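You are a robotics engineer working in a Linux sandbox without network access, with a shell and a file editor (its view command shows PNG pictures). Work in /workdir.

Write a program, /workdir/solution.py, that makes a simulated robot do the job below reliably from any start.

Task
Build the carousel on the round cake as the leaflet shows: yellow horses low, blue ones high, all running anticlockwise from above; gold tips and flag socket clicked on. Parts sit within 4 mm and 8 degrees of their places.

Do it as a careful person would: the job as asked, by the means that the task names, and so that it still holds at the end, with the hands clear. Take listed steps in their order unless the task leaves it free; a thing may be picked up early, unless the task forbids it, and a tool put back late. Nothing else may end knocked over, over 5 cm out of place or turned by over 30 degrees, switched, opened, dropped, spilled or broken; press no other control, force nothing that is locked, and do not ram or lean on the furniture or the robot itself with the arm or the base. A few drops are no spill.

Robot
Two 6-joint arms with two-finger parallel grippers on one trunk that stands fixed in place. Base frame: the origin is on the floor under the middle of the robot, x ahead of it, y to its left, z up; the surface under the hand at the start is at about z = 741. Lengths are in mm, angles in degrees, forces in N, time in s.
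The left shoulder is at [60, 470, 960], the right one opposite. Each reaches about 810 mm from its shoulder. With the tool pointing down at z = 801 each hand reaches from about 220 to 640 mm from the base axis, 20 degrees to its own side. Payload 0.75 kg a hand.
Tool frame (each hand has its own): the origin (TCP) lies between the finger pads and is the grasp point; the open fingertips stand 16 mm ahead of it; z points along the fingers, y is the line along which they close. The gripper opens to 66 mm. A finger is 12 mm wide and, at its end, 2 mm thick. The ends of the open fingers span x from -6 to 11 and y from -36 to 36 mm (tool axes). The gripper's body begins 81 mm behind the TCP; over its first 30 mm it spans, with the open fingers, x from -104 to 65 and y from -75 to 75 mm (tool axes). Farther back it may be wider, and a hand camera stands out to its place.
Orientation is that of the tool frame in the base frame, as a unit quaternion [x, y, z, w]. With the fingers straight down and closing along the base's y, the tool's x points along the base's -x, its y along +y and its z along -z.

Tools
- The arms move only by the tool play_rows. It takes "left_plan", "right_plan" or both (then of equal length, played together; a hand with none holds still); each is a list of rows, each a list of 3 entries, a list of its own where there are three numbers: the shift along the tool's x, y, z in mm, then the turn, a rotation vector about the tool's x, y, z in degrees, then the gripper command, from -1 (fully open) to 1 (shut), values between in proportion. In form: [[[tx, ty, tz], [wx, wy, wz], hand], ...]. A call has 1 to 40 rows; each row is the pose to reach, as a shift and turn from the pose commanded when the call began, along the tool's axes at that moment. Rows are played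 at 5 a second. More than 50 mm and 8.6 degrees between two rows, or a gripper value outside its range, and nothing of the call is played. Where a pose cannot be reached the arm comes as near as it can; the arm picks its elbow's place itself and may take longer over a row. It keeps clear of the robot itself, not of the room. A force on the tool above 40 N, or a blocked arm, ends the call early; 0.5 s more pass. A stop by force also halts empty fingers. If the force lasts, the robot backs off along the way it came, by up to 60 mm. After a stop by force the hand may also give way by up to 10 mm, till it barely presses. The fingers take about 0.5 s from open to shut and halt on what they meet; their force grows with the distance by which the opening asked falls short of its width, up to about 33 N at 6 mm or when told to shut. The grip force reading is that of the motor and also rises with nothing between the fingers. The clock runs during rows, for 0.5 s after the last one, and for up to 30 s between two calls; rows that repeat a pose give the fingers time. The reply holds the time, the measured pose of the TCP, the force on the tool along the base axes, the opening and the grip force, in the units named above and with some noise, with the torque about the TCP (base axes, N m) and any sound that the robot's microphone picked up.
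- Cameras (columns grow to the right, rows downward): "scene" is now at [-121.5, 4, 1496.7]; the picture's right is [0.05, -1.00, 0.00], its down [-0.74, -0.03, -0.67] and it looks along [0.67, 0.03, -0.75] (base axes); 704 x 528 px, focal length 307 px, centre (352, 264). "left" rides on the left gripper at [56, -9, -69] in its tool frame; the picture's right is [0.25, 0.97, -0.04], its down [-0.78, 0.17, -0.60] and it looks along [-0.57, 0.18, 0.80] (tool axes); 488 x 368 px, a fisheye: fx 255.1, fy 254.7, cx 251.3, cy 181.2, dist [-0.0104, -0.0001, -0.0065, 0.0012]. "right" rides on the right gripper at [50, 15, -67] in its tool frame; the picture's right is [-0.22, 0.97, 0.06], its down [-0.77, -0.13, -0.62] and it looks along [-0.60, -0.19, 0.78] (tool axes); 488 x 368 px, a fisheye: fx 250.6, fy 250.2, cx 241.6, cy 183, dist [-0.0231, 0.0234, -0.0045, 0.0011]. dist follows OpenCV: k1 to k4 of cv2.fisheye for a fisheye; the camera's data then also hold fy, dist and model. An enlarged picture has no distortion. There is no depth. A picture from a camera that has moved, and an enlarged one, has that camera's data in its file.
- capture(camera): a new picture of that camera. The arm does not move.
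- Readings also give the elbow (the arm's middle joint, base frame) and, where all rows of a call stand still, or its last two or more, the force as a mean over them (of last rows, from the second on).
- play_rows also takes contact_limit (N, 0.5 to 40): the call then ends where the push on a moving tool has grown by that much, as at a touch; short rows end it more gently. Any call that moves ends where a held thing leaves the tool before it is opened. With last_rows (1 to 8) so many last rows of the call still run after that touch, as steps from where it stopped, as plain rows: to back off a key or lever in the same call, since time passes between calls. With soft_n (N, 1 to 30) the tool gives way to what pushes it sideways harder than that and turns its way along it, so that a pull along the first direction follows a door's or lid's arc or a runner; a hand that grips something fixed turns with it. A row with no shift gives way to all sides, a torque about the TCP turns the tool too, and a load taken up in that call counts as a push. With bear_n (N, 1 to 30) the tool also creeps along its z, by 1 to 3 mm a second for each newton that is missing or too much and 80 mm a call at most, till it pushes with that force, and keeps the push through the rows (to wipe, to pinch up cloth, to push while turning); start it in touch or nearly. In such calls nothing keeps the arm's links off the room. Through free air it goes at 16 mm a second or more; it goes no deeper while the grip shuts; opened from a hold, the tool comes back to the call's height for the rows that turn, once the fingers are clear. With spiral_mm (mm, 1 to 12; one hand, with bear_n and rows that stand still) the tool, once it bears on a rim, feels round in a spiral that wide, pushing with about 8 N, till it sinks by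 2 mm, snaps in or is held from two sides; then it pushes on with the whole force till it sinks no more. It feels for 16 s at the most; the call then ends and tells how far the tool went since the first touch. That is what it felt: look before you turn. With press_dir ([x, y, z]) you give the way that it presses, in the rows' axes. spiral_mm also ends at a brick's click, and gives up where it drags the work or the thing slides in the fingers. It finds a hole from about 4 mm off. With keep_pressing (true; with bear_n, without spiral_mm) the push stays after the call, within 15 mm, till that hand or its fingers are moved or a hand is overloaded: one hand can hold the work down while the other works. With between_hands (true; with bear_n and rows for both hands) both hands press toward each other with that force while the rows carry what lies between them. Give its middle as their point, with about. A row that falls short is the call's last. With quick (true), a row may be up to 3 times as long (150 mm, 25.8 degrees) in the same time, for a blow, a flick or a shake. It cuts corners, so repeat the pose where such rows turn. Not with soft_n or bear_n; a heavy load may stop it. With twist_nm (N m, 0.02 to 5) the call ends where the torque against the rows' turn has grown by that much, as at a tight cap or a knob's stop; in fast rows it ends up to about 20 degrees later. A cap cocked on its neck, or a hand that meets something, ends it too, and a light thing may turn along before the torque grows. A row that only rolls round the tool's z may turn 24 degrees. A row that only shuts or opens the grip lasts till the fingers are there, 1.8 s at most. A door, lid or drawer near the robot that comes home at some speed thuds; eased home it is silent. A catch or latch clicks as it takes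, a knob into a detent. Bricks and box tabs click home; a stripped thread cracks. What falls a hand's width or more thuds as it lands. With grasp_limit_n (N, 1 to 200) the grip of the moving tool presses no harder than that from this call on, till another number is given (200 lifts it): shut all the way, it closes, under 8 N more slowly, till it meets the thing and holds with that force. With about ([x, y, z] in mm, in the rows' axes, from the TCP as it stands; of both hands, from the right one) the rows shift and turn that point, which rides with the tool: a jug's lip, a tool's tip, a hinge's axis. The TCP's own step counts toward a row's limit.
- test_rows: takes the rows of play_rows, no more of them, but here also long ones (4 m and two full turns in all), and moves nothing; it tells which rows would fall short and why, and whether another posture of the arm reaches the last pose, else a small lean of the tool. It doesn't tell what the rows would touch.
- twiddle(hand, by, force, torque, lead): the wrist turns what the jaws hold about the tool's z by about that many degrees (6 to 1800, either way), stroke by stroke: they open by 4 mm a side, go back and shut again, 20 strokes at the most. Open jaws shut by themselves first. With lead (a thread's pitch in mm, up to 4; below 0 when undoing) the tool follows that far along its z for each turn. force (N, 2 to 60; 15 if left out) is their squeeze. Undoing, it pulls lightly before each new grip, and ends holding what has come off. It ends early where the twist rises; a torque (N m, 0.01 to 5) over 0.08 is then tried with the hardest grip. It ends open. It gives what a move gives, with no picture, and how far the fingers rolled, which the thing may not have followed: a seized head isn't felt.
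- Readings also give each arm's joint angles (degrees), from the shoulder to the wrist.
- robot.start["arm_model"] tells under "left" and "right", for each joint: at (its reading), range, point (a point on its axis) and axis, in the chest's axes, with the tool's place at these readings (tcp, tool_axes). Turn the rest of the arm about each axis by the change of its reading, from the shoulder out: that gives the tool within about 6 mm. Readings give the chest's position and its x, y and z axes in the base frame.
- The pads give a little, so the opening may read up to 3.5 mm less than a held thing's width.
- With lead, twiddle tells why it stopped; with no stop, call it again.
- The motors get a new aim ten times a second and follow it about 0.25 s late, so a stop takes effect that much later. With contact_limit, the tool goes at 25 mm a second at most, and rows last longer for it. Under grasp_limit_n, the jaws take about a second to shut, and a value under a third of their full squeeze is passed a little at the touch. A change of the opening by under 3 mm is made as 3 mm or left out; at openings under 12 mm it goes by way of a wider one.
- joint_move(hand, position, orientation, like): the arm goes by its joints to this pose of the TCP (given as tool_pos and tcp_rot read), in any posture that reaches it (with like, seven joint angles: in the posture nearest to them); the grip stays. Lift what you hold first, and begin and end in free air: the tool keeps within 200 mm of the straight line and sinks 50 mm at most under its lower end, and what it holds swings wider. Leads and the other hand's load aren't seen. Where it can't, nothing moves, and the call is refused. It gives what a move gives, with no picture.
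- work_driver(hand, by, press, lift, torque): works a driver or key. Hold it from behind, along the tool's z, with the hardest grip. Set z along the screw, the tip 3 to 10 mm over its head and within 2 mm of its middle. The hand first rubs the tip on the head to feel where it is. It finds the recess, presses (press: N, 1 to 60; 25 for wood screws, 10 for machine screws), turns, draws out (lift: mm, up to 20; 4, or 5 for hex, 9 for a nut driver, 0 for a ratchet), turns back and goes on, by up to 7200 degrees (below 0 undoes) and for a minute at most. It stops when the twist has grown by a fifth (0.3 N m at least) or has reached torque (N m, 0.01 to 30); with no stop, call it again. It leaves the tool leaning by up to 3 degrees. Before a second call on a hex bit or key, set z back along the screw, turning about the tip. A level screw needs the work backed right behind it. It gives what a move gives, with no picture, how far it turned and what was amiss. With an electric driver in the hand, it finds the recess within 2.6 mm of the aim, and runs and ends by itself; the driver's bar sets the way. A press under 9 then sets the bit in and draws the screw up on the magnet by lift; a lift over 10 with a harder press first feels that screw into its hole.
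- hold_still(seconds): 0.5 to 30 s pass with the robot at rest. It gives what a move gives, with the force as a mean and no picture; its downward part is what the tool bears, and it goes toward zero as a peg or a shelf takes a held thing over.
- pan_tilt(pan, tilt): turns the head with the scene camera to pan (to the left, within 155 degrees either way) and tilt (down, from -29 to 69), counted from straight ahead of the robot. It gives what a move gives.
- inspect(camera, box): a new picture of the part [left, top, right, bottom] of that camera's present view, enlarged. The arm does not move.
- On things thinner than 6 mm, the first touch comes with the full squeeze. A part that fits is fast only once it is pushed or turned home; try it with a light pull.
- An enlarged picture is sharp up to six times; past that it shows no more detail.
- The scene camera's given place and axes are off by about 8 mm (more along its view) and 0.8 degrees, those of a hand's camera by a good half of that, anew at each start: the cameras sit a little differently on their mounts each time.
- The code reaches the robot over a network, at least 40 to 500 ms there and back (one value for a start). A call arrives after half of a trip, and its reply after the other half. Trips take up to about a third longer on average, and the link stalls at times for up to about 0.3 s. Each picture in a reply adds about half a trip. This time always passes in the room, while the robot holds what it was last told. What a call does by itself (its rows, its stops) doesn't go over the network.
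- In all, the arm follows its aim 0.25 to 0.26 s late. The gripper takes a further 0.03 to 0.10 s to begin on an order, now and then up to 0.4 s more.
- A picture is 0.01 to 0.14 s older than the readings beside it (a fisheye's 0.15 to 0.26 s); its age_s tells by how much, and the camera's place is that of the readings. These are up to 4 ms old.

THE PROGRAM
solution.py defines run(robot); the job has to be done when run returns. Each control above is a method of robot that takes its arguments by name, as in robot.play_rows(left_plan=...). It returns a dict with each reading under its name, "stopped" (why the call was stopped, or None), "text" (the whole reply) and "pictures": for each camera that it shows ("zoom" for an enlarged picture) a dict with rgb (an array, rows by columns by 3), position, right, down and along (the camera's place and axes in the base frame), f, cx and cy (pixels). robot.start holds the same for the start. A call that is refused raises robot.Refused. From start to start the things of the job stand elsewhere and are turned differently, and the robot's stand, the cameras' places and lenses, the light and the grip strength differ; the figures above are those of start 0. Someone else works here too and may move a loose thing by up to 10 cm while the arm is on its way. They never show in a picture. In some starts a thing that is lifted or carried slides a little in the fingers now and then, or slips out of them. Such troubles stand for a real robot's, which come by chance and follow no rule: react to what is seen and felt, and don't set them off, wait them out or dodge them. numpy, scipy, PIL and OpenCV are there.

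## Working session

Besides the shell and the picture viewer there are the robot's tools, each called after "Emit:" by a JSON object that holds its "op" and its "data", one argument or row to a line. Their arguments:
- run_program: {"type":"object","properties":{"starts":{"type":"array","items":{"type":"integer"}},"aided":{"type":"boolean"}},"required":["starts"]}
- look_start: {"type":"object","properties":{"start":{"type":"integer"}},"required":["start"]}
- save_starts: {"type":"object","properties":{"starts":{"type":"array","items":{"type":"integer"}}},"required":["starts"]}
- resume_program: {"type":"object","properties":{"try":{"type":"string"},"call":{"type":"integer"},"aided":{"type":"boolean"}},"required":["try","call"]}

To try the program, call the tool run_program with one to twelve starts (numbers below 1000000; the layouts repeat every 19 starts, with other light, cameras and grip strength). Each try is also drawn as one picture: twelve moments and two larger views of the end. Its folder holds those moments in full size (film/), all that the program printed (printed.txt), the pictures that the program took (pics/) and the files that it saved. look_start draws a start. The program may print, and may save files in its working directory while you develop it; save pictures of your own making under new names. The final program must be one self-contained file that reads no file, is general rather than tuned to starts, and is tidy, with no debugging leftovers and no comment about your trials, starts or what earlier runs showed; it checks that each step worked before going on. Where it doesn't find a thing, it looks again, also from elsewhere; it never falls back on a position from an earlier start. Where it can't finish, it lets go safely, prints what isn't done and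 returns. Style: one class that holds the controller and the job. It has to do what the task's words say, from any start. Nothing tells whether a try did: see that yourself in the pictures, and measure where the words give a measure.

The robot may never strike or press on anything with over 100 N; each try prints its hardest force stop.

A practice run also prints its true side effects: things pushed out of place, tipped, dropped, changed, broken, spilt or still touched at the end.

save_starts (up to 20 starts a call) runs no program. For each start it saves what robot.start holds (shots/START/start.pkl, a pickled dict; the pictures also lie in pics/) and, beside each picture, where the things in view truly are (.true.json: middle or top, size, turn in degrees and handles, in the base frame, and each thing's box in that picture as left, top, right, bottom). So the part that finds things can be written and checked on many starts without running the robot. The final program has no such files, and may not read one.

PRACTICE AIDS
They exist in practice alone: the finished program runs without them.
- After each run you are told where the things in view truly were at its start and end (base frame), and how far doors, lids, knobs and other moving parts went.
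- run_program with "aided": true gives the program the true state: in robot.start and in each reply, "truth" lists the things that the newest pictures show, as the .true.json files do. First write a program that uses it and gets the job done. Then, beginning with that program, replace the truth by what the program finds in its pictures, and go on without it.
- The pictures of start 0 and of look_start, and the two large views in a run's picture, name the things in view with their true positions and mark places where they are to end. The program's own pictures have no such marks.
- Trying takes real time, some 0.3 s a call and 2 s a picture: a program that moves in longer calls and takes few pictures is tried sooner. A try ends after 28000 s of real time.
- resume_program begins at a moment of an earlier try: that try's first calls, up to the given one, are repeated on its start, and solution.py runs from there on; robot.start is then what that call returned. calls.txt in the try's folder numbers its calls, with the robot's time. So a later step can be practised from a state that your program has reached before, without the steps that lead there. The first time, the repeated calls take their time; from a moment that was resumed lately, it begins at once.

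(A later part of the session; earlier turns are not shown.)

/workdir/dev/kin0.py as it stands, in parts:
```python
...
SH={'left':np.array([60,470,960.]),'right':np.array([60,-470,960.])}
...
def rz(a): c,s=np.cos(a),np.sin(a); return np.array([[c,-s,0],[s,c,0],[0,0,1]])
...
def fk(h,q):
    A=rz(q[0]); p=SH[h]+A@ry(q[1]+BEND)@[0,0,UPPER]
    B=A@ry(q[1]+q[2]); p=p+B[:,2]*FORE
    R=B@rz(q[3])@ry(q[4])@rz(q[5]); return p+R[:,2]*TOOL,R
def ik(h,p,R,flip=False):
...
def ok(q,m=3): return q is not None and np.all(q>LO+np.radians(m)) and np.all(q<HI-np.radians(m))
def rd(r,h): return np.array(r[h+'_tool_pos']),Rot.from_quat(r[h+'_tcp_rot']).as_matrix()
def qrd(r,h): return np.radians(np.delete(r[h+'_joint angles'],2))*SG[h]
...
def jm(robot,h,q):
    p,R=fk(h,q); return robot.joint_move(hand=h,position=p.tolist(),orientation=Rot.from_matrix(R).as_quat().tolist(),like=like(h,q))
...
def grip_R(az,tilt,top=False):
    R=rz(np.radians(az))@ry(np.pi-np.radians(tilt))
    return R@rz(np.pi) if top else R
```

```bash
cd /workdir; cat > dev/a1.py <<'EOF'
import sys,glob; sys.path.insert(0,'dev')
from kin0 import *
log=pickle.load(open(sorted(glob.glob('runs/*/log.pkl'))[-1],'rb'))
h='right'
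for tag,r,k in log[1:57]:
    q=ik(h,*rd(r,h)); 
    print(tag,r['t'],np.degrees(q-k['q']),rd(r,h)[0],r['right_contact_force'])
EOF
python3 dev/a1.py
```

```text
jm 3.2 [ 0.15  1.68  0.44  0.81  0.03 -0.19] [477.3  -8.  997.7] [6.4, 9.0, 0.6]
hold 4.9 [ 0.18  1.76  0.31  0.7   0.18 -0.14] [477.4  -7.9 997.7] [6.4, 10.8, 0.6]
hold 10.5 [ 0.18  1.76  0.31  0.7   0.18 -0.14] [477.4  -7.9 997.7] [7.3, 10.4, 0.5]
step 11.5 [ 0.03  1.62  0.24  0.34  0.29 -0.2 ] [477.4  -9.1 996.6] [3.5, 4.6, -1.6]
step 12.5 [-0.1   1.42  0.23  0.25 -0.01 -0.31] [477.   -8.9 996.4] [6.3, 9.4, 1.1]
step 13.5 [-0.27  1.21  0.43  0.01 -0.29 -0.37] [476.7  -9.8 994.8] [7.3, 7.6, 1.7]
step 14.6 [-0.35  1.09  0.28 -0.23  0.12 -0.21] [475.8 -10.9 993.5] [2.1, 0.3, 1.0]
step 15.6 [-0.32  1.05  0.17  0.22  0.31 -0.09] [472.9  -9.9 990.8] [-1.3, -1.7, -0.2]
step 16.6 [-0.31  0.79  0.59 -0.07 -0.15  0.01] [470.9  -9.7 988.5] [0.9, -2.2, 0.8]
step 17.8 [-0.45  0.66  0.31  0.43  0.02 -0.25] [469.6  -9.4 988.1] [-0.7, -1.4, 0.6]
step 18.8 [-0.35  0.53  0.2   0.28 -0.05 -0.39] [467.4  -7.9 987.4] [3.5, 2.3, 3.3]
step 19.9 [-0.21  0.8   0.39  0.19  0.47 -0.04] [467.6  -9.4 985.4] [-1.0, -3.0, 1.4]
step 21.0 [-0.03  0.94  0.57 -0.01  0.1   0.37] [468.4  -8.2 986.6] [0.0, 0.3, 1.3]
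step 22.0 [ 0.09  1.09  0.73  0.48  0.45 -0.05] [467.8  -8.6 985.9] [-5.4, -6.2, -2.9]
step 23.0 [0.31 1.25 0.66 0.11 0.68 0.21] [468.6  -8.3 987.6] [-7.3, -7.7, -3.5]
step 24.0 [0.31 1.45 0.71 0.34 0.48 0.2 ] [470.2  -8.  988.4] [-0.9, 0.5, -1.5]
step 25.0 [ 0.41  1.6   0.93 -0.02  0.1   0.39] [471.9  -7.7 989.4] [-0.9, -0.9, -2.0]
step 26.1 [ 0.21  1.71  0.97  0.3   0.24 -0.03] [474.6  -9.7 990.4] [-1.2, 0.7, -3.0]
step 27.1 [ 0.36  1.85  0.9   0.36  0.57 -0.07] [475.1  -9.7 991.9] [-0.1, -3.2, -5.0]
step 28.1 [ 0.22  2.01  1.03  0.37  0.36 -0.08] [478.  -10.9 992.7] [-1.4, 0.6, -5.8]
step 29.1 [ 0.3   2.04  1.14  0.27  0.05 -0.25] [479.5 -10.4 995.5] [2.7, 2.7, -3.7]
step 30.2 [ 0.26  2.05  0.75  0.46  0.29 -0.23] [ 481.9  -10.6 1000.7] [3.6, 5.4, -2.0]
step 31.2 [ 0.12  2.02  1.02  0.54  0.07 -0.17] [ 484.3  -12.2 1002.6] [1.9, 4.4, -4.0]
step 32.3 [ 0.25  1.92  0.76  0.21  0.13 -0.25] [ 486.1  -11.8 1009. ] [2.7, 3.4, -1.8]
step 33.3 [ 0.38  2.01  1.04 -0.12  0.18  0.41] [ 486.9  -12.6 1009.3] [4.2, 6.8, -3.1]
step 34.3 [0.36 2.09 0.97 0.05 0.34 0.29] [ 488.6  -13.4 1011.7] [1.4, 3.4, -3.9]
step 35.3 [ 0.29  2.02  1.09  0.55  0.47 -0.11] [ 489.7  -14.6 1014. ] [-0.3, -0.2, -5.3]
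step 36.3 [ 0.16  1.88  0.97  0.19 -0.01 -0.12] [ 490.1  -13.9 1014.6] [4.1, 4.7, -2.5]
step 37.3 [-0.    1.74  0.8   0.    0.25 -0.05] [ 490.   -15.1 1013.8] [-1.3, -1.7, -3.8]
step 38.4 [-0.18  1.61  0.59  0.08  0.18 -0.22] [ 489.9  -15.1 1013.7] [5.0, 4.6, 0.3]
step 39.4 [-0.22  1.46  0.45 -0.24  0.42  0.  ] [ 489.   -15.6 1012.9] [-0.3, -2.2, -2.1]
step 40.4 [-0.3   1.27  0.37  0.02  0.18  0.13] [ 487.6  -14.5 1012.6] [2.7, 2.5, 0.3]
step 41.4 [-0.37  1.11  0.26 -0.15  0.03 -0.04] [ 486.9  -14.  1012.5] [5.0, 5.5, 2.7]
step 42.4 [-0.31  0.99  0.04  0.3   0.14 -0.17] [ 484.1  -12.2 1011.6] [3.0, 3.7, 2.3]
step 43.5 [-0.29  0.86  0.18 -0.01  0.1  -0.13] [ 482.4  -12.2 1009.2] [3.7, 3.0, 2.8]
step 44.5 [-0.32  0.59  0.64  0.02 -0.15 -0.12] [ 479.9  -12.5 1005.9] [-2.4, -3.0, 0.7]
step 45.5 [-0.36  0.55  0.41  0.08 -0.18  0.13] [ 478.8  -11.5 1004.9] [-1.6, -2.0, 0.7]
step 46.5 [-0.42  0.5   0.23  0.08 -0.17 -0.28] [ 477.8  -11.  1003.6] [1.5, 2.0, 3.7]
step 47.5 [-0.29  0.53  0.36 -0.31 -0.23  0.33] [475.4 -10.1 999.7] [1.1, 0.2, 3.1]
step 48.5 [-0.36  0.57  0.19 -0.   -0.26  0.06] [473.9  -9.1 997.2] [1.4, 0.4, 2.7]
step 49.5 [-0.4   0.66  0.07  0.3   0.21 -0.33] [471.7  -9.5 992.8] [-2.1, -2.4, 1.2]
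step 50.6 [-0.28  0.53  0.21  0.06  0.06 -0.35] [469.1  -8.5 990.5] [3.0, 2.1, 4.6]
step 51.6 [-0.32  0.81 -0.04  0.11  0.44 -0.35] [467.7  -8.5 985.5] [-1.3, -4.0, 1.6]
hold 53.2 [-0.32  0.81 -0.04  0.11  0.44 -0.35] [467.7  -8.5 985.5] [-1.3, -3.4, 1.5]
hold 58.8 [-0.32  0.81 -0.04  0.11  0.44 -0.35] [467.7  -8.5 985.5] [-0.4, -2.9, 1.3]
hold 79.4 [-0.32  0.81 -0.04  0.11  0.44 -0.35] [467.7  -8.5 985.5] [-0.8, -2.7, 0.7]
big 80.4 [0.19 1.98 1.28 0.08 0.34 0.62] [ 498.   -18.8 1026.6] [-0.8, 1.0, -5.0]
hold 81.5 [ 0.23  2.03  1.13 -0.01  0.52  0.65] [ 498.   -18.7 1026.9] [0.4, 0.9, -5.1]
hold 82.7 [ 0.23  2.03  1.13 -0.01  0.52  0.65] [ 498.   -18.7 1026.9] [-0.7, -0.5, -5.1]
hold 84.2 [ 0.23  2.03  1.13 -0.01  0.52  0.65] [ 498.   -18.7 1026.9] [-0.4, 0.1, -5.2]
hold 89.9 [ 0.23  2.03  1.13 -0.01  0.52  0.65] [ 498.   -18.7 1026.9] [-0.2, -0.6, -4.7]
big 91.0 [-0.18  0.31  0.12  0.34  0.03 -0.35] [466.   -6.7 990.2] [0.6, 1.4, 3.4]
hold 92.1 [-0.17  0.41  0.2   0.39 -0.03 -0.29] [465.7  -6.6 988.6] [-0.7, -0.2, 3.2]
hold 93.2 [-0.17  0.41  0.2   0.39 -0.03 -0.29] [465.7  -6.6 988.6] [-0.3, 0.0, 2.6]
hold 94.8 [-0.17  0.41  0.2   0.39 -0.03 -0.29] [465.7  -6.6 988.6] [-0.9, 0.3, 2.1]
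hold 100.4 [-0.12  0.46  0.11  0.22  0.12 -0.07] [465.7  -6.6 988.6] [0.5, 1.0, 2.3]
```

```bash
cd /workdir; cat > dev/a1.py <<'EOF'
import sys,glob; sys.path.insert(0,'dev')
from kin0 import *
log=pickle.load(open(sorted(glob.glob('runs/*/log.pkl'))[-1],'rb'))
h='right'
D=[]
for i,(tag,r,k) in enumerate(log[1:]):
    q=qrd(r,h); p,R=fk(h,q); P=rd(r,h)
    d=np.r_[P[0]-p,Rot.from_matrix(P[1]@R.T).as_rotvec(degrees=True)];D.append(d)
    if i<30 or 42<i<66: print(tag,np.degrees(q),np.degrees(q-k['q']),d,r['right_elbow'])
print(np.mean(D,0),np.std(D,0))
EOF
python3 dev/a1.py
```

```text
jm [ 52.8  29.5  69.6 -22.9  42.9  34.1] [ 0.2   1.75  0.35  0.69  0.13 -0.08] [ 0.03 -0.22  0.19  0.06  0.02  0.05] [180.9, -311.1, 1191.9]
hold [ 52.8  29.5  69.6 -22.9  42.9  34.1] [ 0.2   1.75  0.35  0.69  0.13 -0.08] [ 0.13 -0.12  0.19 -0.04 -0.01  0.01] [180.9, -311.1, 1191.9]
hold [ 52.8  29.5  69.6 -22.9  42.9  34.1] [ 0.2   1.75  0.35  0.69  0.13 -0.08] [ 0.13 -0.12  0.19 -0.04 -0.01  0.01] [180.9, -311.1, 1191.9]
step [ 52.8  29.5  69.7 -23.1  43.2  34.1] [ 0.05  1.6   0.3   0.34  0.28 -0.23] [ 0.23  0.03  0.22  0.04 -0.01 -0.04] [180.9, -311.1, 1191.9]
step [ 52.8  29.5  69.7 -23.   43.2  34.1] [-0.1   1.45  0.15  0.29  0.13 -0.38] [ 0.01  0.1   0.11  0.09 -0.06  0.01] [180.9, -311.1, 1191.9]
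step [ 52.8  29.5  69.9 -23.2  43.2  34.3] [-0.25  1.3   0.2  -0.06 -0.02 -0.33] [-0.24 -0.01 -0.21  0.12 -0.01  0.1 ] [180.9, -311.1, 1191.9]
step [ 52.8  29.5  70.  -23.1  43.6  34.3] [-0.4   1.15  0.15 -0.11  0.23 -0.48] [-0.4   0.16  0.08  0.11 -0.03 -0.08] [179.9, -311.1, 1191.9]
step [ 53.   29.5  70.3 -22.6  43.7  34.8] [-0.35  1.    0.3   0.24  0.18 -0.13] [-0.05  0.22  0.21 -0.03  0.01 -0.04] [179.9, -311.1, 1191.9]
step [ 53.2  29.5  70.6 -22.7  43.7  34.9] [-0.3   0.85  0.45 -0.01  0.03 -0.18] [ 0.   -0.05 -0.01  0.15 -0.03 -0.07] [179.9, -309.9, 1192.0]
step [ 53.2  29.5  70.6 -22.1  43.9  35. ] [-0.45  0.7   0.3   0.44  0.08 -0.23] [ 0.01  0.09  0.51  0.05 -0.06  0.04] [179.0, -310.1, 1192.2]
step [ 53.5  29.5  70.7 -22.1  44.   35. ] [-0.3   0.55  0.25  0.29  0.03 -0.38] [ 0.53  0.02  0.72  0.1  -0.09 -0.  ] [179.0, -310.1, 1192.2]
step [ 53.5  29.6  70.7 -22.3  44.4  35.1] [-0.15  0.8   0.4   0.24  0.58 -0.13] [ 0.69 -0.15  0.35  0.11 -0.08 -0.08] [179.0, -309.0, 1191.1]
step [ 53.5  29.6  70.6 -22.6  43.8  35.3] [-0.    0.95  0.45  0.09  0.13  0.22] [ 0.17 -0.57 -0.55 -0.04  0.02 -0.11] [179.0, -309.0, 1191.1]
step [ 53.5  29.6  70.6 -22.3  44.1  34.8] [ 0.15  1.1   0.6   0.54  0.58 -0.13] [ 0.4  -0.49 -0.43  0.02 -0.02 -0.06] [179.0, -309.0, 1191.1]
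step [ 53.5  29.6  70.5 -22.7  44.   34.8] [0.3  1.25 0.65 0.29 0.63 0.02] [ 0.14 -0.28  0.   -0.05 -0.05 -0.11] [179.0, -309.0, 1191.1]
step [ 53.4  29.6  70.5 -22.8  43.7  34.7] [0.35 1.4  0.8  0.34 0.48 0.07] [ 0.48  0.01  0.15  0.11  0.02 -0.14] [179.0, -309.0, 1191.1]
step [ 53.3  29.6  70.5 -23.2  43.2  34.7] [0.4  1.55 0.95 0.09 0.13 0.22] [ 0.2   0.1  -0.15  0.04 -0.03 -0.09] [179.9, -310.0, 1191.0]
step [ 53.   29.6  70.3 -23.1  43.4  34.2] [ 0.25  1.7   0.9   0.34  0.48 -0.13] [ 0.42  0.14 -0.14  0.15 -0.07 -0.01] [179.9, -310.0, 1191.0]
step [ 53.   29.6  70.1 -23.3  43.3  34.1] [ 0.4   1.85  0.85  0.29  0.53 -0.08] [ 0.05 -0.46 -0.47 -0.02  0.11 -0.07] [179.9, -310.0, 1191.0]
step [ 52.7  29.6  70.1 -23.3  43.   33.8] [ 0.25  2.    1.    0.44  0.38 -0.23] [ 0.28 -0.32 -0.24  0.02  0.01 -0.12] [181.3, -310.8, 1191.0]
step [ 52.6  29.5  70.  -23.8  42.6  33.7] [ 0.3   2.05  1.05  0.09  0.13 -0.18] [-0.44  0.17 -0.49  0.07  0.12  0.06] [180.8, -310.9, 1192.1]
step [ 52.4  29.3  69.6 -23.6  42.5  33.5] [ 0.25  2.    0.8   0.44  0.18 -0.23] [-0.11 -0.04 -0.41 -0.08  0.07 -0.03] [181.0, -311.9, 1192.1]
step [ 52.1  29.2  69.6 -23.5  42.3  33.2] [ 0.1   2.05  0.95  0.69  0.13 -0.38] [-0.05 -0.04  0.11  0.05 -0.05 -0.08] [182.0, -313.9, 1192.9]
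step [ 52.1  28.9  69.2 -24.   42.2  33. ] [ 0.25  1.9   0.7   0.34  0.18 -0.43] [ 0.12 -0.15 -0.38  0.   -0.02 -0.09] [180.9, -313.9, 1193.9]
step [ 52.1  28.9  69.2 -24.5  42.2  33.4] [ 0.4   2.05  0.85 -0.01  0.33  0.12] [ 0.04 -0.35 -0.56  0.1   0.02 -0.14] [180.9, -313.9, 1193.9]
step [ 51.9  28.7  69.2 -24.4  42.   33.2] [0.35 2.   1.   0.24 0.28 0.07] [ 0.27 -0.19 -0.64 -0.08 -0.01 -0.14] [180.8, -315.0, 1194.0]
step [ 51.7  28.6  69.1 -24.2  42.   32.8] [ 0.3   2.05  1.05  0.59  0.43 -0.18] [-0.01 -0.31  0.01 -0.02  0.01 -0.06] [181.1, -316.0, 1195.0]
step [ 51.7  28.6  69.1 -24.3  41.7  32.8] [ 0.15  1.9   0.9   0.34 -0.02 -0.33] [-0.02 -0.3  -0.09 -0.   -0.01 -0.12] [181.1, -316.0, 1195.0]
step [ 51.7  28.6  69.2 -24.4  42.1  33.1] [-0.    1.75  0.85  0.09  0.23 -0.18] [ 0.21 -0.04  0.57  0.05 -0.05 -0.08] [181.1, -316.0, 1195.0]
step [ 51.7  28.6  69.2 -24.4  42.1  33.3] [-0.15  1.6   0.7  -0.06  0.08 -0.13] [ 0.11 -0.04  0.47  0.04  0.06 -0.02] [181.1, -316.0, 1195.0]
hold [ 53.5  29.7  70.5 -22.3  44.4  35. ] [-0.3   0.75  0.05  0.09  0.43 -0.38] [ 0.34  0.13  0.08  0.05  0.01 -0.05] [178.9, -309.0, 1191.0]
hold [ 53.5  29.7  70.5 -22.3  44.4  35. ] [-0.3   0.75  0.05  0.09  0.43 -0.38] [ 0.34  0.13  0.08  0.05  0.01 -0.05] [178.9, -309.0, 1191.0]
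hold [ 53.5  29.7  70.5 -22.3  44.4  35. ] [-0.3   0.75  0.05  0.09  0.43 -0.38] [ 0.34  0.13  0.08  0.05  0.01 -0.05] [178.9, -309.0, 1191.0]
big [ 51.   28.   68.6 -25.3  41.5  33. ] [0.2  2.05 1.15 0.09 0.53 0.62] [-0.09  0.08  0.22  0.09 -0.07  0.08] [182.1, -320.0, 1196.8]
hold [ 51.   28.   68.6 -25.3  41.5  32.9] [0.2  2.05 1.15 0.09 0.53 0.52] [-0.09  0.18  0.52  0.06 -0.06 -0.04] [182.1, -320.0, 1196.8]
hold [ 51.   28.   68.6 -25.3  41.5  32.9] [0.2  2.05 1.15 0.09 0.53 0.52] [-0.09  0.18  0.52  0.06 -0.06 -0.04] [182.1, -320.0, 1196.8]
hold [ 51.   28.   68.6 -25.3  41.5  32.9] [0.2  2.05 1.15 0.09 0.53 0.52] [-0.09  0.18  0.52  0.06 -0.06 -0.04] [182.1, -320.0, 1196.8]
hold [ 51.   28.   68.6 -25.3  41.5  32.9] [0.2  2.05 1.15 0.09 0.53 0.52] [-0.09  0.18  0.52  0.06 -0.06 -0.04] [182.1, -320.0, 1196.8]
big [ 53.6  29.3  70.4 -22.1  44.2  35.1] [-0.2   0.35 -0.05  0.29  0.23 -0.28] [-0.45  0.29 -0.42  0.05 -0.01  0.14] [178.0, -309.9, 1191.9]
hold [ 53.6  29.4  70.4 -22.   44.2  35.1] [-0.2   0.45 -0.05  0.39  0.23 -0.28] [-0.59  0.23 -0.86  0.03 -0.01  0.14] [178.1, -309.0, 1191.9]
hold [ 53.6  29.4  70.4 -22.   44.2  35.1] [-0.2   0.45 -0.05  0.39  0.23 -0.28] [-0.59  0.23 -0.86  0.03 -0.01  0.14] [178.1, -309.0, 1191.9]
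hold [ 53.6  29.4  70.5 -22.   44.2  35.1] [-0.2   0.45  0.05  0.39  0.23 -0.28] [-0.38  0.51 -0.13  0.11 -0.07  0.14] [178.1, -309.0, 1191.9]
hold [ 53.6  29.4  70.5 -22.   44.2  35.1] [-0.2   0.45  0.05  0.39  0.23 -0.28] [-0.38  0.51 -0.13  0.04 -0.09 -0.  ] [178.1, -309.0, 1191.9]
jm [  52.9   29.5   70.3  -23.4   42.7 -145.7] [ 0.3   1.75  1.05  0.19 -0.07  0.12] [-0.1  -0.29  0.38  0.02 -0.04 -0.04] [179.9, -310.9, 1192.0]
hold [  52.9   29.5   70.3  -23.4   42.7 -145.7] [ 0.3   1.75  1.05  0.19 -0.07  0.12] [ 0.   -0.19  0.48  0.02 -0.04 -0.04] [179.9, -310.9, 1192.0]
hold [  52.9   29.5   70.3  -23.4   42.7 -145.7] [ 0.3   1.75  1.05  0.19 -0.07  0.12] [ 0.   -0.19  0.48  0.02 -0.04 -0.04] [179.9, -310.9, 1192.0]
step [  52.9   29.5   70.3  -23.2   43.1 -146. ] [ 0.15  1.6   0.9   0.24  0.18 -0.33] [ 0.11 -0.21  0.62  0.05 -0.01 -0.05] [179.9, -310.9, 1192.0]
step [  52.9   29.5   70.3  -23.5   43.1 -145.2] [-0.    1.45  0.75 -0.21  0.03  0.32] [ 0.26 -0.05  0.64  0.07  0.02 -0.05] [179.9, -310.9, 1192.0]
step [  52.9   29.5   70.3  -23.4   43.3 -145.1] [-0.15  1.3   0.6  -0.26  0.08  0.27] [ 0.11 -0.11  0.72 -0.01 -0.   -0.  ] [179.9, -310.9, 1192.0]
step [  52.9   29.5   70.3  -23.1   43.1 -145.2] [-0.3   1.15  0.45 -0.11 -0.27  0.02] [ 0.09  0.07  0.72  0.02 -0.02  0.01] [179.9, -310.9, 1192.0]
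step [  53.2   29.5   70.3  -23.1   43.5 -144.8] [-0.15  1.    0.3  -0.26 -0.02  0.27] [ 0.35 -0.28  0.67 -0.03  0.03 -0.1 ] [179.9, -309.9, 1192.1]
step [  53.2   29.4   70.5  -22.7   43.5 -144.9] [-0.3   0.75  0.35 -0.01 -0.17  0.02] [ 0.25 -0.05 -0.58 -0.08  0.07 -0.17] [179.1, -310.0, 1192.1]
step [  53.3   29.4   70.7  -22.6   43.7 -144.9] [-0.35  0.6   0.4  -0.06 -0.12 -0.13] [-0.36  0.44 -0.76 -0.09  0.08 -0.01] [179.1, -310.0, 1192.1]
[ 0.   -0.02  0.03  0.03  0.02 -0.04] [0.29 0.26 0.39 0.06 0.07 0.07]
```

```bash
cd /workdir; cat >> dev/kin0.py <<'EOF'
def camT(c): return np.array(c['position'],float),np.column_stack([c['right'],c['down'],c['along']]).astype(float)
def mount(r,h):
    p,R=rd(r,h); c,C=camT(r['pictures'][h]); return R.T@(c-p),R.T@C
def proj_cam(c,X):
    X=np.atleast_2d(X)
    if c.get('model')=='fisheye':
        r=np.hypot(X[:,0],X[:,1])+1e-9; t=np.arctan2(r,X[:,2]); k=c['dist']
        s=t*(1+k[0]*t**2+k[1]*t**4+k[2]*t**6+k[3]*t**8)/r
    else: s=1/X[:,2]
    return np.c_[c['cx']+c['f']*s*X[:,0],c['cy']+c.get('fy',c['f'])*s*X[:,1]]
def proj(c,X,T=None):
    p,R=T or camT(c); return proj_cam(c,(np.atleast_2d(X)-p)@R)
def thing(r,name): return [t for t in r['truth'] if name in t['name']]
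EOF
cat > dev/e2.py <<'EOF'
def run(robot):
    log=[]
    def keep(tag,r,**k):
        log.append((tag,r,k)); return r
    S=keep('start',robot.start)
    print(type(S['truth']),str(S['truth'])[:300])
    tr=S['truth']
    ck=[t for t in tr if 'cake' in t['name']][0]
    C=np.r_[ck['centre'][:2],ck['foot_top_z'][1]]
    ring=C+105*np.array([[np.cos(a),np.sin(a),0] for a in np.arange(12)*np.pi/6])
    rng=np.random.default_rng(1)
    park={'left':np.radians([0,-35,110,0,100,0]),'right':np.radians([0,-35,110,0,100,0])}
    for h in park: jm(robot,h,park[h])
    keep('scene',robot.capture(camera='scene'))
    cam=S['pictures']['scene']
    for y in (0,330,-330):
        u=proj(cam,np.r_[C[0],C[1]+y,790])[0]; w=50 if y==0 else 75
        keep('scenez',robot.inspect(camera='scene',box=[int(u[0]-w),int(u[1]-w*.75),int(u[0]+w),int(u[1]+w*.75)]))
    for h in ['right','left']:
        m=mount(S,h); c=S['pictures'][h]; n=0
        while n<26:
            sg=1 if h=='left' else -1
            p=np.array([rng.uniform(250,540),sg*rng.uniform(-80,420),rng.uniform(1000,1080)])
            d=p-SH[h]
            R=grip_R(np.degrees(np.arctan2(d[1],d[0]))+rng.uniform(-70,70),rng.uniform(-10,70),rng.random()<.5)@rz(rng.uniform(-.6,.6))
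            q=ik(h,p,R)
            if not ok(q,5) or q[2]<np.radians(35) or q[4]<.25: continue
            u=proj(c,ring,(p+R@m[0],R@m[1]))
            if u[:,0].min()<60 or u[:,0].max()>430 or u[:,1].min()<15 or u[:,1].max()>260: continue
            if u[:,1].max()>170 and (u[:,0].min()<140 or u[:,0].max()>350): continue
            try: keep('jm',jm(robot,h,q),q=q,h=h)
            except robot.Refused as e: print('refused',e); continue
            b=[int(max(0,u[:,0].min()-22)),int(max(0,u[:,1].min()-22)),int(min(487,u[:,0].max()+22)),int(min(367,u[:,1].max()+22))]
            keep('zoom',robot.inspect(camera=h,box=b),h=h,box=b)
            if n<2:
                keep('full',robot.capture(camera=h),h=h)
                r=keep('fullz',robot.inspect(camera=h,box=[0,0,488,368]),h=h); print(r['text'],list(r.keys()),{k:v for k,v in r['pictures']['zoom'].items() if k!='rgb'})
            n+=1
        if h=='right':
            for i in range(8): keep('still',robot.play_rows(right_plan=[[[0,0,0],[0,0,0],-1]]*(1 if i<4 else 5)),q=q,h=h)
            for i in range(4): keep('stillother',robot.play_rows(left_plan=[[[0,0,0],[0,0,0],-1]]*2),q=q,h=h)
            for i in range(8): keep('tiny',robot.play_rows(right_plan=[[[0,0,0.02*(-1)**i],[0,0,0],-1]]*(1 if i<4 else 5)),q=q,h=h)
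            for i in range(8): keep('jm_same',jm(robot,h,q),q=q,h=h)
            for i in range(12):
                q=q+np.radians(.15)*np.array([1,-1,1,1,1,1]); keep('jm_step',jm(robot,h,q),q=q,h=h)
        jm(robot,h,park[h])
    pickle.dump(log,open('log.pkl','wb'))
EOF
cat dev/kin0.py dev/e2.py > solution.py
```

```text
(no output)
```

Emit:
{"op": "run_program", "data": {
  "starts": [0,1],
  "aided": true
}}

```text
start 0: the program ran to its end; ended at 172 s after 160 calls; force stops 0; side effects: none; picture: runs/005_start0/film.png
truly, at the start (base frame, mm): round mint cake middle [489.0, 93.0, 779.0], turned 83.0 degrees; striped column middle [442.0, -189.0, 836.0], turned 117.0 degrees; carousel pole middle [512.0, 506.0, 818.0], turned -80.0 degrees; short spacer middle [466.0, 427.0, 772.0], turned -29.0 degrees; sugar horse middle [395.0, 431.0, 788.0], turned 153.0 degrees; carousel pole middle [523.0, 446.0, 818.0], turned -80.0 degrees; tall spacer middle [466.0, 486.0, 782.0], turned 106.0 degrees; sugar horse middle [318.0, 433.0, 788.0], turned 75.0 degrees; carousel pole middle [533.0, 390.0, 818.0], turned -80.0 degrees; short spacer middle [442.0, 383.0, 772.0], turned 142.0 degrees; sugar horse middle [337.0, 332.0, 788.0], turned -50.0 degrees; carousel pole middle [537.0, 337.0, 818.0], turned -80.0 degrees; tall spacer middle [456.0, 323.0, 782.0], turned 118.0 degrees; sugar horse middle [395.0, 324.0, 788.0], turned -50.0 degrees; carousel canopy middle [571.0, -260.0, 786.0], turned 77.0 degrees; sugar flag middle [457.0, -354.0, 773.0], turned -85.0 degrees
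truly, at the end (base frame, mm): round mint cake middle [489.0, 93.0, 779.0], turned 83.0 degrees; striped column middle [442.0, -189.0, 836.0], turned 117.0 degrees; carousel pole middle [512.0, 506.0, 818.0], turned -80.0 degrees; short spacer middle [466.0, 427.0, 772.0], turned -29.0 degrees; sugar horse middle [395.0, 431.0, 788.0], turned 153.0 degrees; carousel pole middle [523.0, 446.0, 818.0], turned -80.0 degrees; tall spacer middle [466.0, 486.0, 782.0], turned 106.0 degrees; sugar horse middle [318.0, 433.0, 788.0], turned 75.0 degrees; carousel pole middle [533.0, 390.0, 818.0], turned -80.0 degrees; short spacer middle [442.0, 383.0, 772.0], turned 142.0 degrees; sugar horse middle [337.0, 332.0, 788.0], turned -50.0 degrees; carousel pole middle [537.0, 337.0, 818.0], turned -80.0 degrees; tall spacer middle [456.0, 323.0, 782.0], turned 118.0 degrees; sugar horse middle [395.0, 324.0, 788.0], turned -50.0 degrees; carousel canopy middle [571.0, -260.0, 786.0], turned 77.0 degrees; sugar flag middle [457.0, -354.0, 773.0], turned -85.0 degrees
<class 'list'> [{'name': 'round mint cake', 'centre': [489.0, 93.0, 779.0], 'size': [232.0, 232.0, 77.0], 'yaw': 83.0, 'tilt': 0, 'foot_top_z': [741.0, 818.0]}, {'name': 'striped column', 'centre': [442.0, -189.0, 836.0], 'size': [27.0, 27.0, 180.0], 'yaw': 117.0, 'tilt': 0, 'foot_top_z': [746.0, 926.0]}, {'name':
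0.45 times; it has an f, cx and cy of its own ['stopped', 'text', '0.45 times; it has an f, cx and cy of its own', 'truth', 'pictures'] {'position': array([ 238.4, -474.4, 1071.4]), 'right': array([-0.92,  0.32, -0.22]), 'down': array([-0.08,  0.4 ,  0.91]), 'along': array([ 0.38,  0.86, -0.34]), 'f': 113.8, 'cx': 243.8, 'cy': 243.8, 'age_s': 0.232}
0.45 times; it has an f, cx and cy of its own ['stopped', 'text', '0.45 times; it has an f, cx and cy of its own', 'truth', 'pictures'] {'position': array([ 394.8, -232.9, 1076.1]), 'right': array([-0.88,  0.16,  0.45]), 'down': array([0.46, 0.03, 0.89]), 'along': array([ 0.13,  0.99, -0.1 ]), 'f': 113.8, 'cx': 243.8, 'cy': 243.8, 'age_s': 0.231}
0.45 times; it has an f, cx and cy of its own ['stopped', 'text', '0.45 times; it has an f, cx and cy of its own', 'truth', 'pictures'] {'position': array([ 308.4,   43. , 1099.1]), 'right': array([-0.51,  0.86, -0.1 ]), 'down': array([0.51, 0.39, 0.77]), 'along': array([ 0.7 ,  0.34, -0.63]), 'f': 113.8, 'cx': 243.8, 'cy': 243.8, 'age_s': 0.212}
0.45 times; it has an f, cx and cy of its own ['stopped', 'text', '0.45 times; it has an f, cx and cy of its own', 'truth', 'pictures'] {'position': array([ 367.9,  226.2, 1137.4]), 'right': array([0.85, 0.53, 0.09]), 'down': array([ 0.42, -0.76,  0.5 ]), 'along': array([ 0.33, -0.38, -0.86]), 'f': 113.8, 'cx': 243.8, 'cy': 243.8, 'age_s': 0.203}

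start 1: the program ran to its end; ended at 173 s after 160 calls; force stops 0; side effects: none; picture: runs/005_start1/film.png
truly, at the start (base frame, mm): round mint cake middle [458.0, -52.0, 769.0], turned 98.0 degrees; striped column middle [467.0, -253.0, 826.0], turned 116.0 degrees; carousel pole middle [646.0, 241.0, 807.0], turned -115.0 degrees; short spacer middle [559.0, 239.0, 762.0], turned 2.0 degrees; sugar horse middle [456.0, 303.0, 778.0], turned -118.0 degrees; carousel pole middle [618.0, 190.0, 807.0], turned -153.0 degrees; tall spacer middle [568.0, 289.0, 772.0], turned 26.0 degrees; sugar horse middle [378.0, 189.0, 778.0], turned 97.0 degrees; carousel pole middle [597.0, 134.0, 807.0], turned -132.0 degrees; short spacer middle [515.0, 143.0, 762.0], turned -107.0 degrees; sugar horse middle [512.0, 290.0, 778.0], turned -62.0 degrees; carousel pole middle [570.0, 88.0, 807.0], turned -115.0 degrees; tall spacer middle [520.0, 106.0, 772.0], turned -135.0 degrees; sugar horse middle [439.0, 187.0, 778.0], turned -135.0 degrees; carousel canopy middle [548.0, -369.0, 776.0], turned -67.0 degrees; sugar flag middle [401.0, -403.0, 763.0], turned -111.0 degrees
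truly, at the end (base frame, mm): round mint cake middle [458.0, -52.0, 769.0], turned 98.0 degrees; striped column middle [467.0, -253.0, 826.0], turned 116.0 degrees; carousel pole middle [646.0, 241.0, 807.0], turned -115.0 degrees; short spacer middle [559.0, 239.0, 762.0], turned 2.0 degrees; sugar horse middle [456.0, 303.0, 778.0], turned -118.0 degrees; carousel pole middle [618.0, 190.0, 807.0], turned -153.0 degrees; tall spacer middle [568.0, 289.0, 772.0], turned 26.0 degrees; sugar horse middle [378.0, 189.0, 778.0], turned 97.0 degrees; carousel pole middle [597.0, 134.0, 807.0], turned -132.0 degrees; short spacer middle [515.0, 143.0, 762.0], turned -107.0 degrees; sugar horse middle [512.0, 290.0, 778.0], turned -62.0 degrees; carousel pole middle [570.0, 88.0, 807.0], turned -115.0 degrees; tall spacer middle [520.0, 106.0, 772.0], turned -135.0 degrees; sugar horse middle [439.0, 187.0, 778.0], turned -135.0 degrees; carousel canopy middle [548.0, -369.0, 776.0], turned -67.0 degrees; sugar flag middle [401.0, -403.0, 763.0], turned -111.0 degrees
<class 'list'> [{'name': 'round mint cake', 'centre': [458.0, -52.0, 769.0], 'size': [230.0, 230.0, 76.0], 'yaw': 98.0, 'tilt': 0, 'foot_top_z': [731.0, 807.0]}, {'name': 'striped column', 'centre': [467.0, -253.0, 826.0], 'size': [26.0, 26.0, 178.0], 'yaw': 116.0, 'tilt': 0, 'foot_top_z': [737.0, 915.0]}, {'name'
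0.42 times; it has an f, cx and cy of its own ['stopped', 'text', '0.42 times; it has an f, cx and cy of its own', 'truth', 'pictures'] {'position': array([ 241.2, -475.5, 1071.6]), 'right': array([-0.93,  0.36, -0.06]), 'down': array([0.07, 0.33, 0.94]), 'along': array([ 0.36,  0.87, -0.34]), 'f': 113.8, 'cx': 243.8, 'cy': 243.8, 'age_s': 0.207}
0.42 times; it has an f, cx and cy of its own ['stopped', 'text', '0.42 times; it has an f, cx and cy of its own', 'truth', 'pictures'] {'position': array([ 338.1, -179.9, 1139. ]), 'right': array([-0.51,  0.86,  0.08]), 'down': array([0.77, 0.41, 0.5 ]), 'along': array([ 0.39,  0.31, -0.86]), 'f': 113.8, 'cx': 243.8, 'cy': 243.8, 'age_s': 0.196}
0.40 times; it has an f, cx and cy of its own ['stopped', 'text', '0.40 times; it has an f, cx and cy of its own', 'truth', 'pictures'] {'position': array([ 393.6,  448.3, 1102.2]), 'right': array([0.8 , 0.6 , 0.03]), 'down': array([ 0.25, -0.38,  0.89]), 'along': array([ 0.55, -0.7 , -0.46]), 'f': 113.8, 'cx': 243.8, 'cy': 243.8, 'age_s': 0.203}
0.40 times; it has an f, cx and cy of its own ['stopped', 'text', '0.40 times; it has an f, cx and cy of its own', 'truth', 'pictures'] {'position': array([ 232.7,  303.7, 1090.5]), 'right': array([ 0.92,  0.34, -0.18]), 'down': array([ 0.24, -0.13,  0.96]), 'along': array([ 0.31, -0.93, -0.21]), 'f': 113.8, 'cx': 243.8, 'cy': 243.8, 'age_s': 0.22}
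```

```bash
cd /workdir; cat > dev/a2.py <<'EOF'
import sys,glob; sys.path.insert(0,'dev')
from kin0 import *
log=pickle.load(open(sorted(glob.glob('runs/*/log.pkl'))[-1],'rb'))
h='right'
for i,(tag,r,k) in enumerate(log):
    if tag in('still','stillother','tiny','jm_same','jm_step'):
        q=qrd(r,h); print(tag,r['t'],np.degrees(q),np.degrees(q-k['q']),rd(r,h)[0])
EOF
python3 dev/a2.py; df -h . | tail -1
```

```text
still 65.2 [ 25.   13.8  77.5  26.6  67.4 124.8] [ 0.16  0.42  0.98 -0.25 -0.04 -0.33] [ 480.  -182.6 1063.8]
still 66.0 [ 25.   13.8  77.5  26.6  67.4 124.8] [ 0.16  0.42  0.98 -0.25 -0.04 -0.33] [ 480.  -182.6 1063.8]
still 66.8 [ 25.   13.8  77.5  26.6  67.4 124.8] [ 0.16  0.42  0.98 -0.25 -0.04 -0.33] [ 480.  -182.6 1063.8]
still 67.5 [ 25.   13.8  77.5  26.6  67.4 124.8] [ 0.16  0.42  0.98 -0.25 -0.04 -0.33] [ 480.  -182.6 1063.8]
still 69.1 [ 25.   13.8  77.5  26.6  67.4 124.8] [ 0.16  0.42  0.98 -0.25 -0.04 -0.33] [ 480.  -182.6 1063.9]
still 70.7 [ 25.   13.8  77.5  26.6  67.4 124.8] [ 0.16  0.42  0.98 -0.25 -0.04 -0.33] [ 480.1 -182.6 1063.9]
still 72.2 [ 25.   13.8  77.5  26.6  67.4 124.8] [ 0.16  0.42  0.98 -0.25 -0.04 -0.33] [ 480.1 -182.6 1063.9]
still 73.8 [ 25.   13.8  77.5  26.6  67.4 124.8] [ 0.16  0.42  0.98 -0.25 -0.04 -0.33] [ 480.1 -182.6 1063.9]
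stillother 74.8 [ 25.   13.8  77.5  26.6  67.4 124.8] [ 0.16  0.42  0.98 -0.25 -0.04 -0.33] [ 480.1 -182.6 1063.9]
stillother 75.8 [ 25.   13.8  77.5  26.6  67.4 124.8] [ 0.16  0.42  0.98 -0.25 -0.04 -0.33] [ 480.1 -182.6 1063.9]
stillother 76.9 [ 25.   13.8  77.5  26.6  67.4 124.8] [ 0.16  0.42  0.98 -0.25 -0.04 -0.33] [ 480.1 -182.6 1063.9]
stillother 77.8 [ 25.   13.8  77.5  26.6  67.4 124.8] [ 0.16  0.42  0.98 -0.25 -0.04 -0.33] [ 480.1 -182.6 1063.9]
tiny 78.6 [ 25.   13.8  77.5  26.6  67.4 124.8] [ 0.16  0.42  0.98 -0.25 -0.04 -0.33] [ 480.1 -182.6 1063.9]
tiny 79.4 [ 25.   13.8  77.5  26.6  67.4 124.8] [ 0.16  0.42  0.98 -0.25 -0.04 -0.33] [ 480.1 -182.6 1063.9]
tiny 80.2 [ 25.   13.8  77.5  26.6  67.4 124.8] [ 0.16  0.42  0.98 -0.25 -0.04 -0.33] [ 480.1 -182.6 1063.9]
tiny 80.9 [ 25.   13.8  77.5  26.6  67.4 124.8] [ 0.16  0.42  0.98 -0.25 -0.04 -0.33] [ 480.1 -182.6 1063.9]
tiny 82.5 [ 25.   13.8  77.5  26.6  67.4 124.8] [ 0.16  0.42  0.98 -0.25 -0.04 -0.33] [ 480.1 -182.6 1063.9]
tiny 84.1 [ 25.   13.8  77.5  26.6  67.4 124.8] [ 0.16  0.42  0.98 -0.25 -0.04 -0.33] [ 480.1 -182.6 1063.9]
tiny 85.7 [ 25.   13.8  77.5  26.6  67.4 124.8] [ 0.16  0.42  0.98 -0.25 -0.04 -0.33] [ 480.1 -182.6 1063.9]
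tiny 87.2 [ 25.   13.8  77.5  26.6  67.4 124.8] [ 0.16  0.42  0.98 -0.25 -0.04 -0.33] [ 480.1 -182.6 1063.9]
jm_same 88.0 [ 25.   13.8  77.5  26.6  67.4 124.8] [ 0.16  0.42  0.98 -0.25 -0.04 -0.33] [ 480.1 -182.6 1063.9]
jm_same 88.8 [ 25.   13.8  77.5  26.6  67.4 124.8] [ 0.16  0.42  0.98 -0.25 -0.04 -0.33] [ 480.1 -182.6 1063.9]
jm_same 89.5 [ 25.   13.8  77.5  26.6  67.4 124.8] [ 0.16  0.42  0.98 -0.25 -0.04 -0.33] [ 480.1 -182.6 1063.9]
jm_same 90.3 [ 25.   13.8  77.5  26.6  67.4 124.8] [ 0.16  0.42  0.98 -0.25 -0.04 -0.33] [ 480.1 -182.6 1063.9]
jm_same 91.1 [ 25.   13.8  77.5  26.6  67.4 124.8] [ 0.16  0.42  0.98 -0.25 -0.04 -0.33] [ 480.1 -182.6 1063.9]
jm_same 91.9 [ 25.   13.8  77.5  26.6  67.4 124.8] [ 0.16  0.42  0.98 -0.25 -0.04 -0.33] [ 480.1 -182.6 1063.9]
jm_same 92.6 [ 25.   13.8  77.5  26.6  67.4 124.8] [ 0.16  0.42  0.98 -0.25 -0.04 -0.33] [ 480.1 -182.6 1063.9]
jm_same 93.4 [ 25.   13.8  77.5  26.6  67.4 124.8] [ 0.16  0.42  0.98 -0.25 -0.04 -0.33] [ 480.1 -182.6 1063.9]
jm_step 94.2 [ 25.   13.8  77.5  26.6  67.4 124.8] [ 0.01  0.57  0.83 -0.4  -0.19 -0.48] [ 480.2 -182.6 1063.9]
jm_step 95.0 [ 25.   13.8  77.5  26.9  67.8 124.9] [-0.14  0.72  0.68 -0.25  0.06 -0.53] [ 478.4 -182.3 1063.5]
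jm_step 95.7 [ 25.   13.8  77.5  26.9  67.9 125.1] [-0.29  0.87  0.53 -0.4   0.01 -0.48] [ 478.3 -182.3 1063.4]
jm_step 96.5 [ 25.1  13.8  77.5  27.1  68.3 125.4] [-0.34  1.02  0.38 -0.35  0.26 -0.33] [ 476.3 -181.1 1063.4]
jm_step 97.3 [ 25.3  13.8  77.5  27.2  68.3 125.7] [-0.29  1.17  0.23 -0.4   0.11 -0.18] [ 475.  -179.6 1063.6]
jm_step 98.0 [ 25.6  13.8  77.6  27.2  68.3 125.9] [-0.14  1.32  0.18 -0.55 -0.04 -0.13] [ 473.5 -178.  1063.1]
jm_step 98.8 [ 25.7  13.8  77.8  27.2  68.3 126. ] [-0.19  1.47  0.23 -0.7  -0.19 -0.18] [ 471.9 -177.1 1061.2]
jm_step 99.6 [ 25.7  13.8  78.   27.7  68.4 126. ] [-0.34  1.62  0.28 -0.35 -0.24 -0.33] [ 470.4 -176.2 1061. ]
jm_step 100.4 [ 25.9  13.7  78.1  27.9  69.1 126.1] [-0.29  1.67  0.23 -0.3   0.31 -0.38] [ 466.8 -175.6 1060.7]
jm_step 101.1 [ 26.   13.6  78.3  28.2  69.  126.1] [-0.34  1.72  0.28 -0.15  0.06 -0.53] [ 465.6 -173.8 1061.4]
jm_step 101.9 [ 26.3  13.3  78.6  28.2  68.9 126.3] [-0.19  1.57  0.43 -0.3  -0.19 -0.48] [ 463.2 -172.5 1062.5]
jm_step 102.7 [ 26.5  13.3  78.6  28.2  69.3 126.7] [-0.14  1.72  0.28 -0.45  0.06 -0.23] [ 460.8 -171.9 1061.9]
/dev/vda        252G  1.6G   80G   2% /
```

```bash
cd /workdir; cat > dev/u.py <<'EOF'
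import sys,glob,cv2; sys.path.insert(0,'/workdir/dev')
from kin0 import *
from PIL import Image
def load(run): return pickle.load(open(sorted(glob.glob(f'/workdir/runs/{run}*/log.pkl'))[-1],'rb'))
def pic(r): return list(r['pictures'].values())[0]
def grid(ims,out='/workdir/tmp/a.png',cols=3,scale=1.0):
    ims=[Image.fromarray(np.uint8(i)).convert('RGB') for i in ims]
    w=max(i.width for i in ims);h=max(i.height for i in ims)
    M=Image.new('RGB',(w*cols,h*((len(ims)+cols-1)//cols)))
    for k,i in enumerate(ims): M.paste(i,((k%cols)*w,(k//cols)*h))
    if scale!=1: M=M.resize((int(M.width*scale),int(M.height*scale)),Image.LANCZOS)
    M.save(out)
EOF
cd dev; python3 -c "
from u import *
ims=[]
for s in ['005_start0','005_start1']:
    L=load(s)
    P=[pic(r) for t,r,k in L if t in('zoom','full','fullz')]
    ims+=[P[i]['rgb'] for i in (3,4,5)]
    print([(p['rgb'].shape,p['f']) for p in P[:8]])
    if s[-1]=='1': ims+=[P[i]['rgb'] for i in (40,41,44)]
grid(ims)
"
```

```text
[((488, 488, 3), 980.8), ((368, 488, 3), 250.6), ((488, 488, 3), 113.8), ((488, 488, 3), 456.2), ((368, 488, 3), 250.6), ((488, 488, 3), 113.8), ((488, 488, 3), 723.6), ((488, 488, 3), 630.0)]
[((488, 488, 3), 834.6), ((368, 488, 3), 272.5), ((488, 488, 3), 113.8), ((488, 488, 3), 621.1), ((368, 488, 3), 272.5), ((488, 488, 3), 113.8), ((488, 488, 3), 677.8), ((488, 488, 3), 619.2)]
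```

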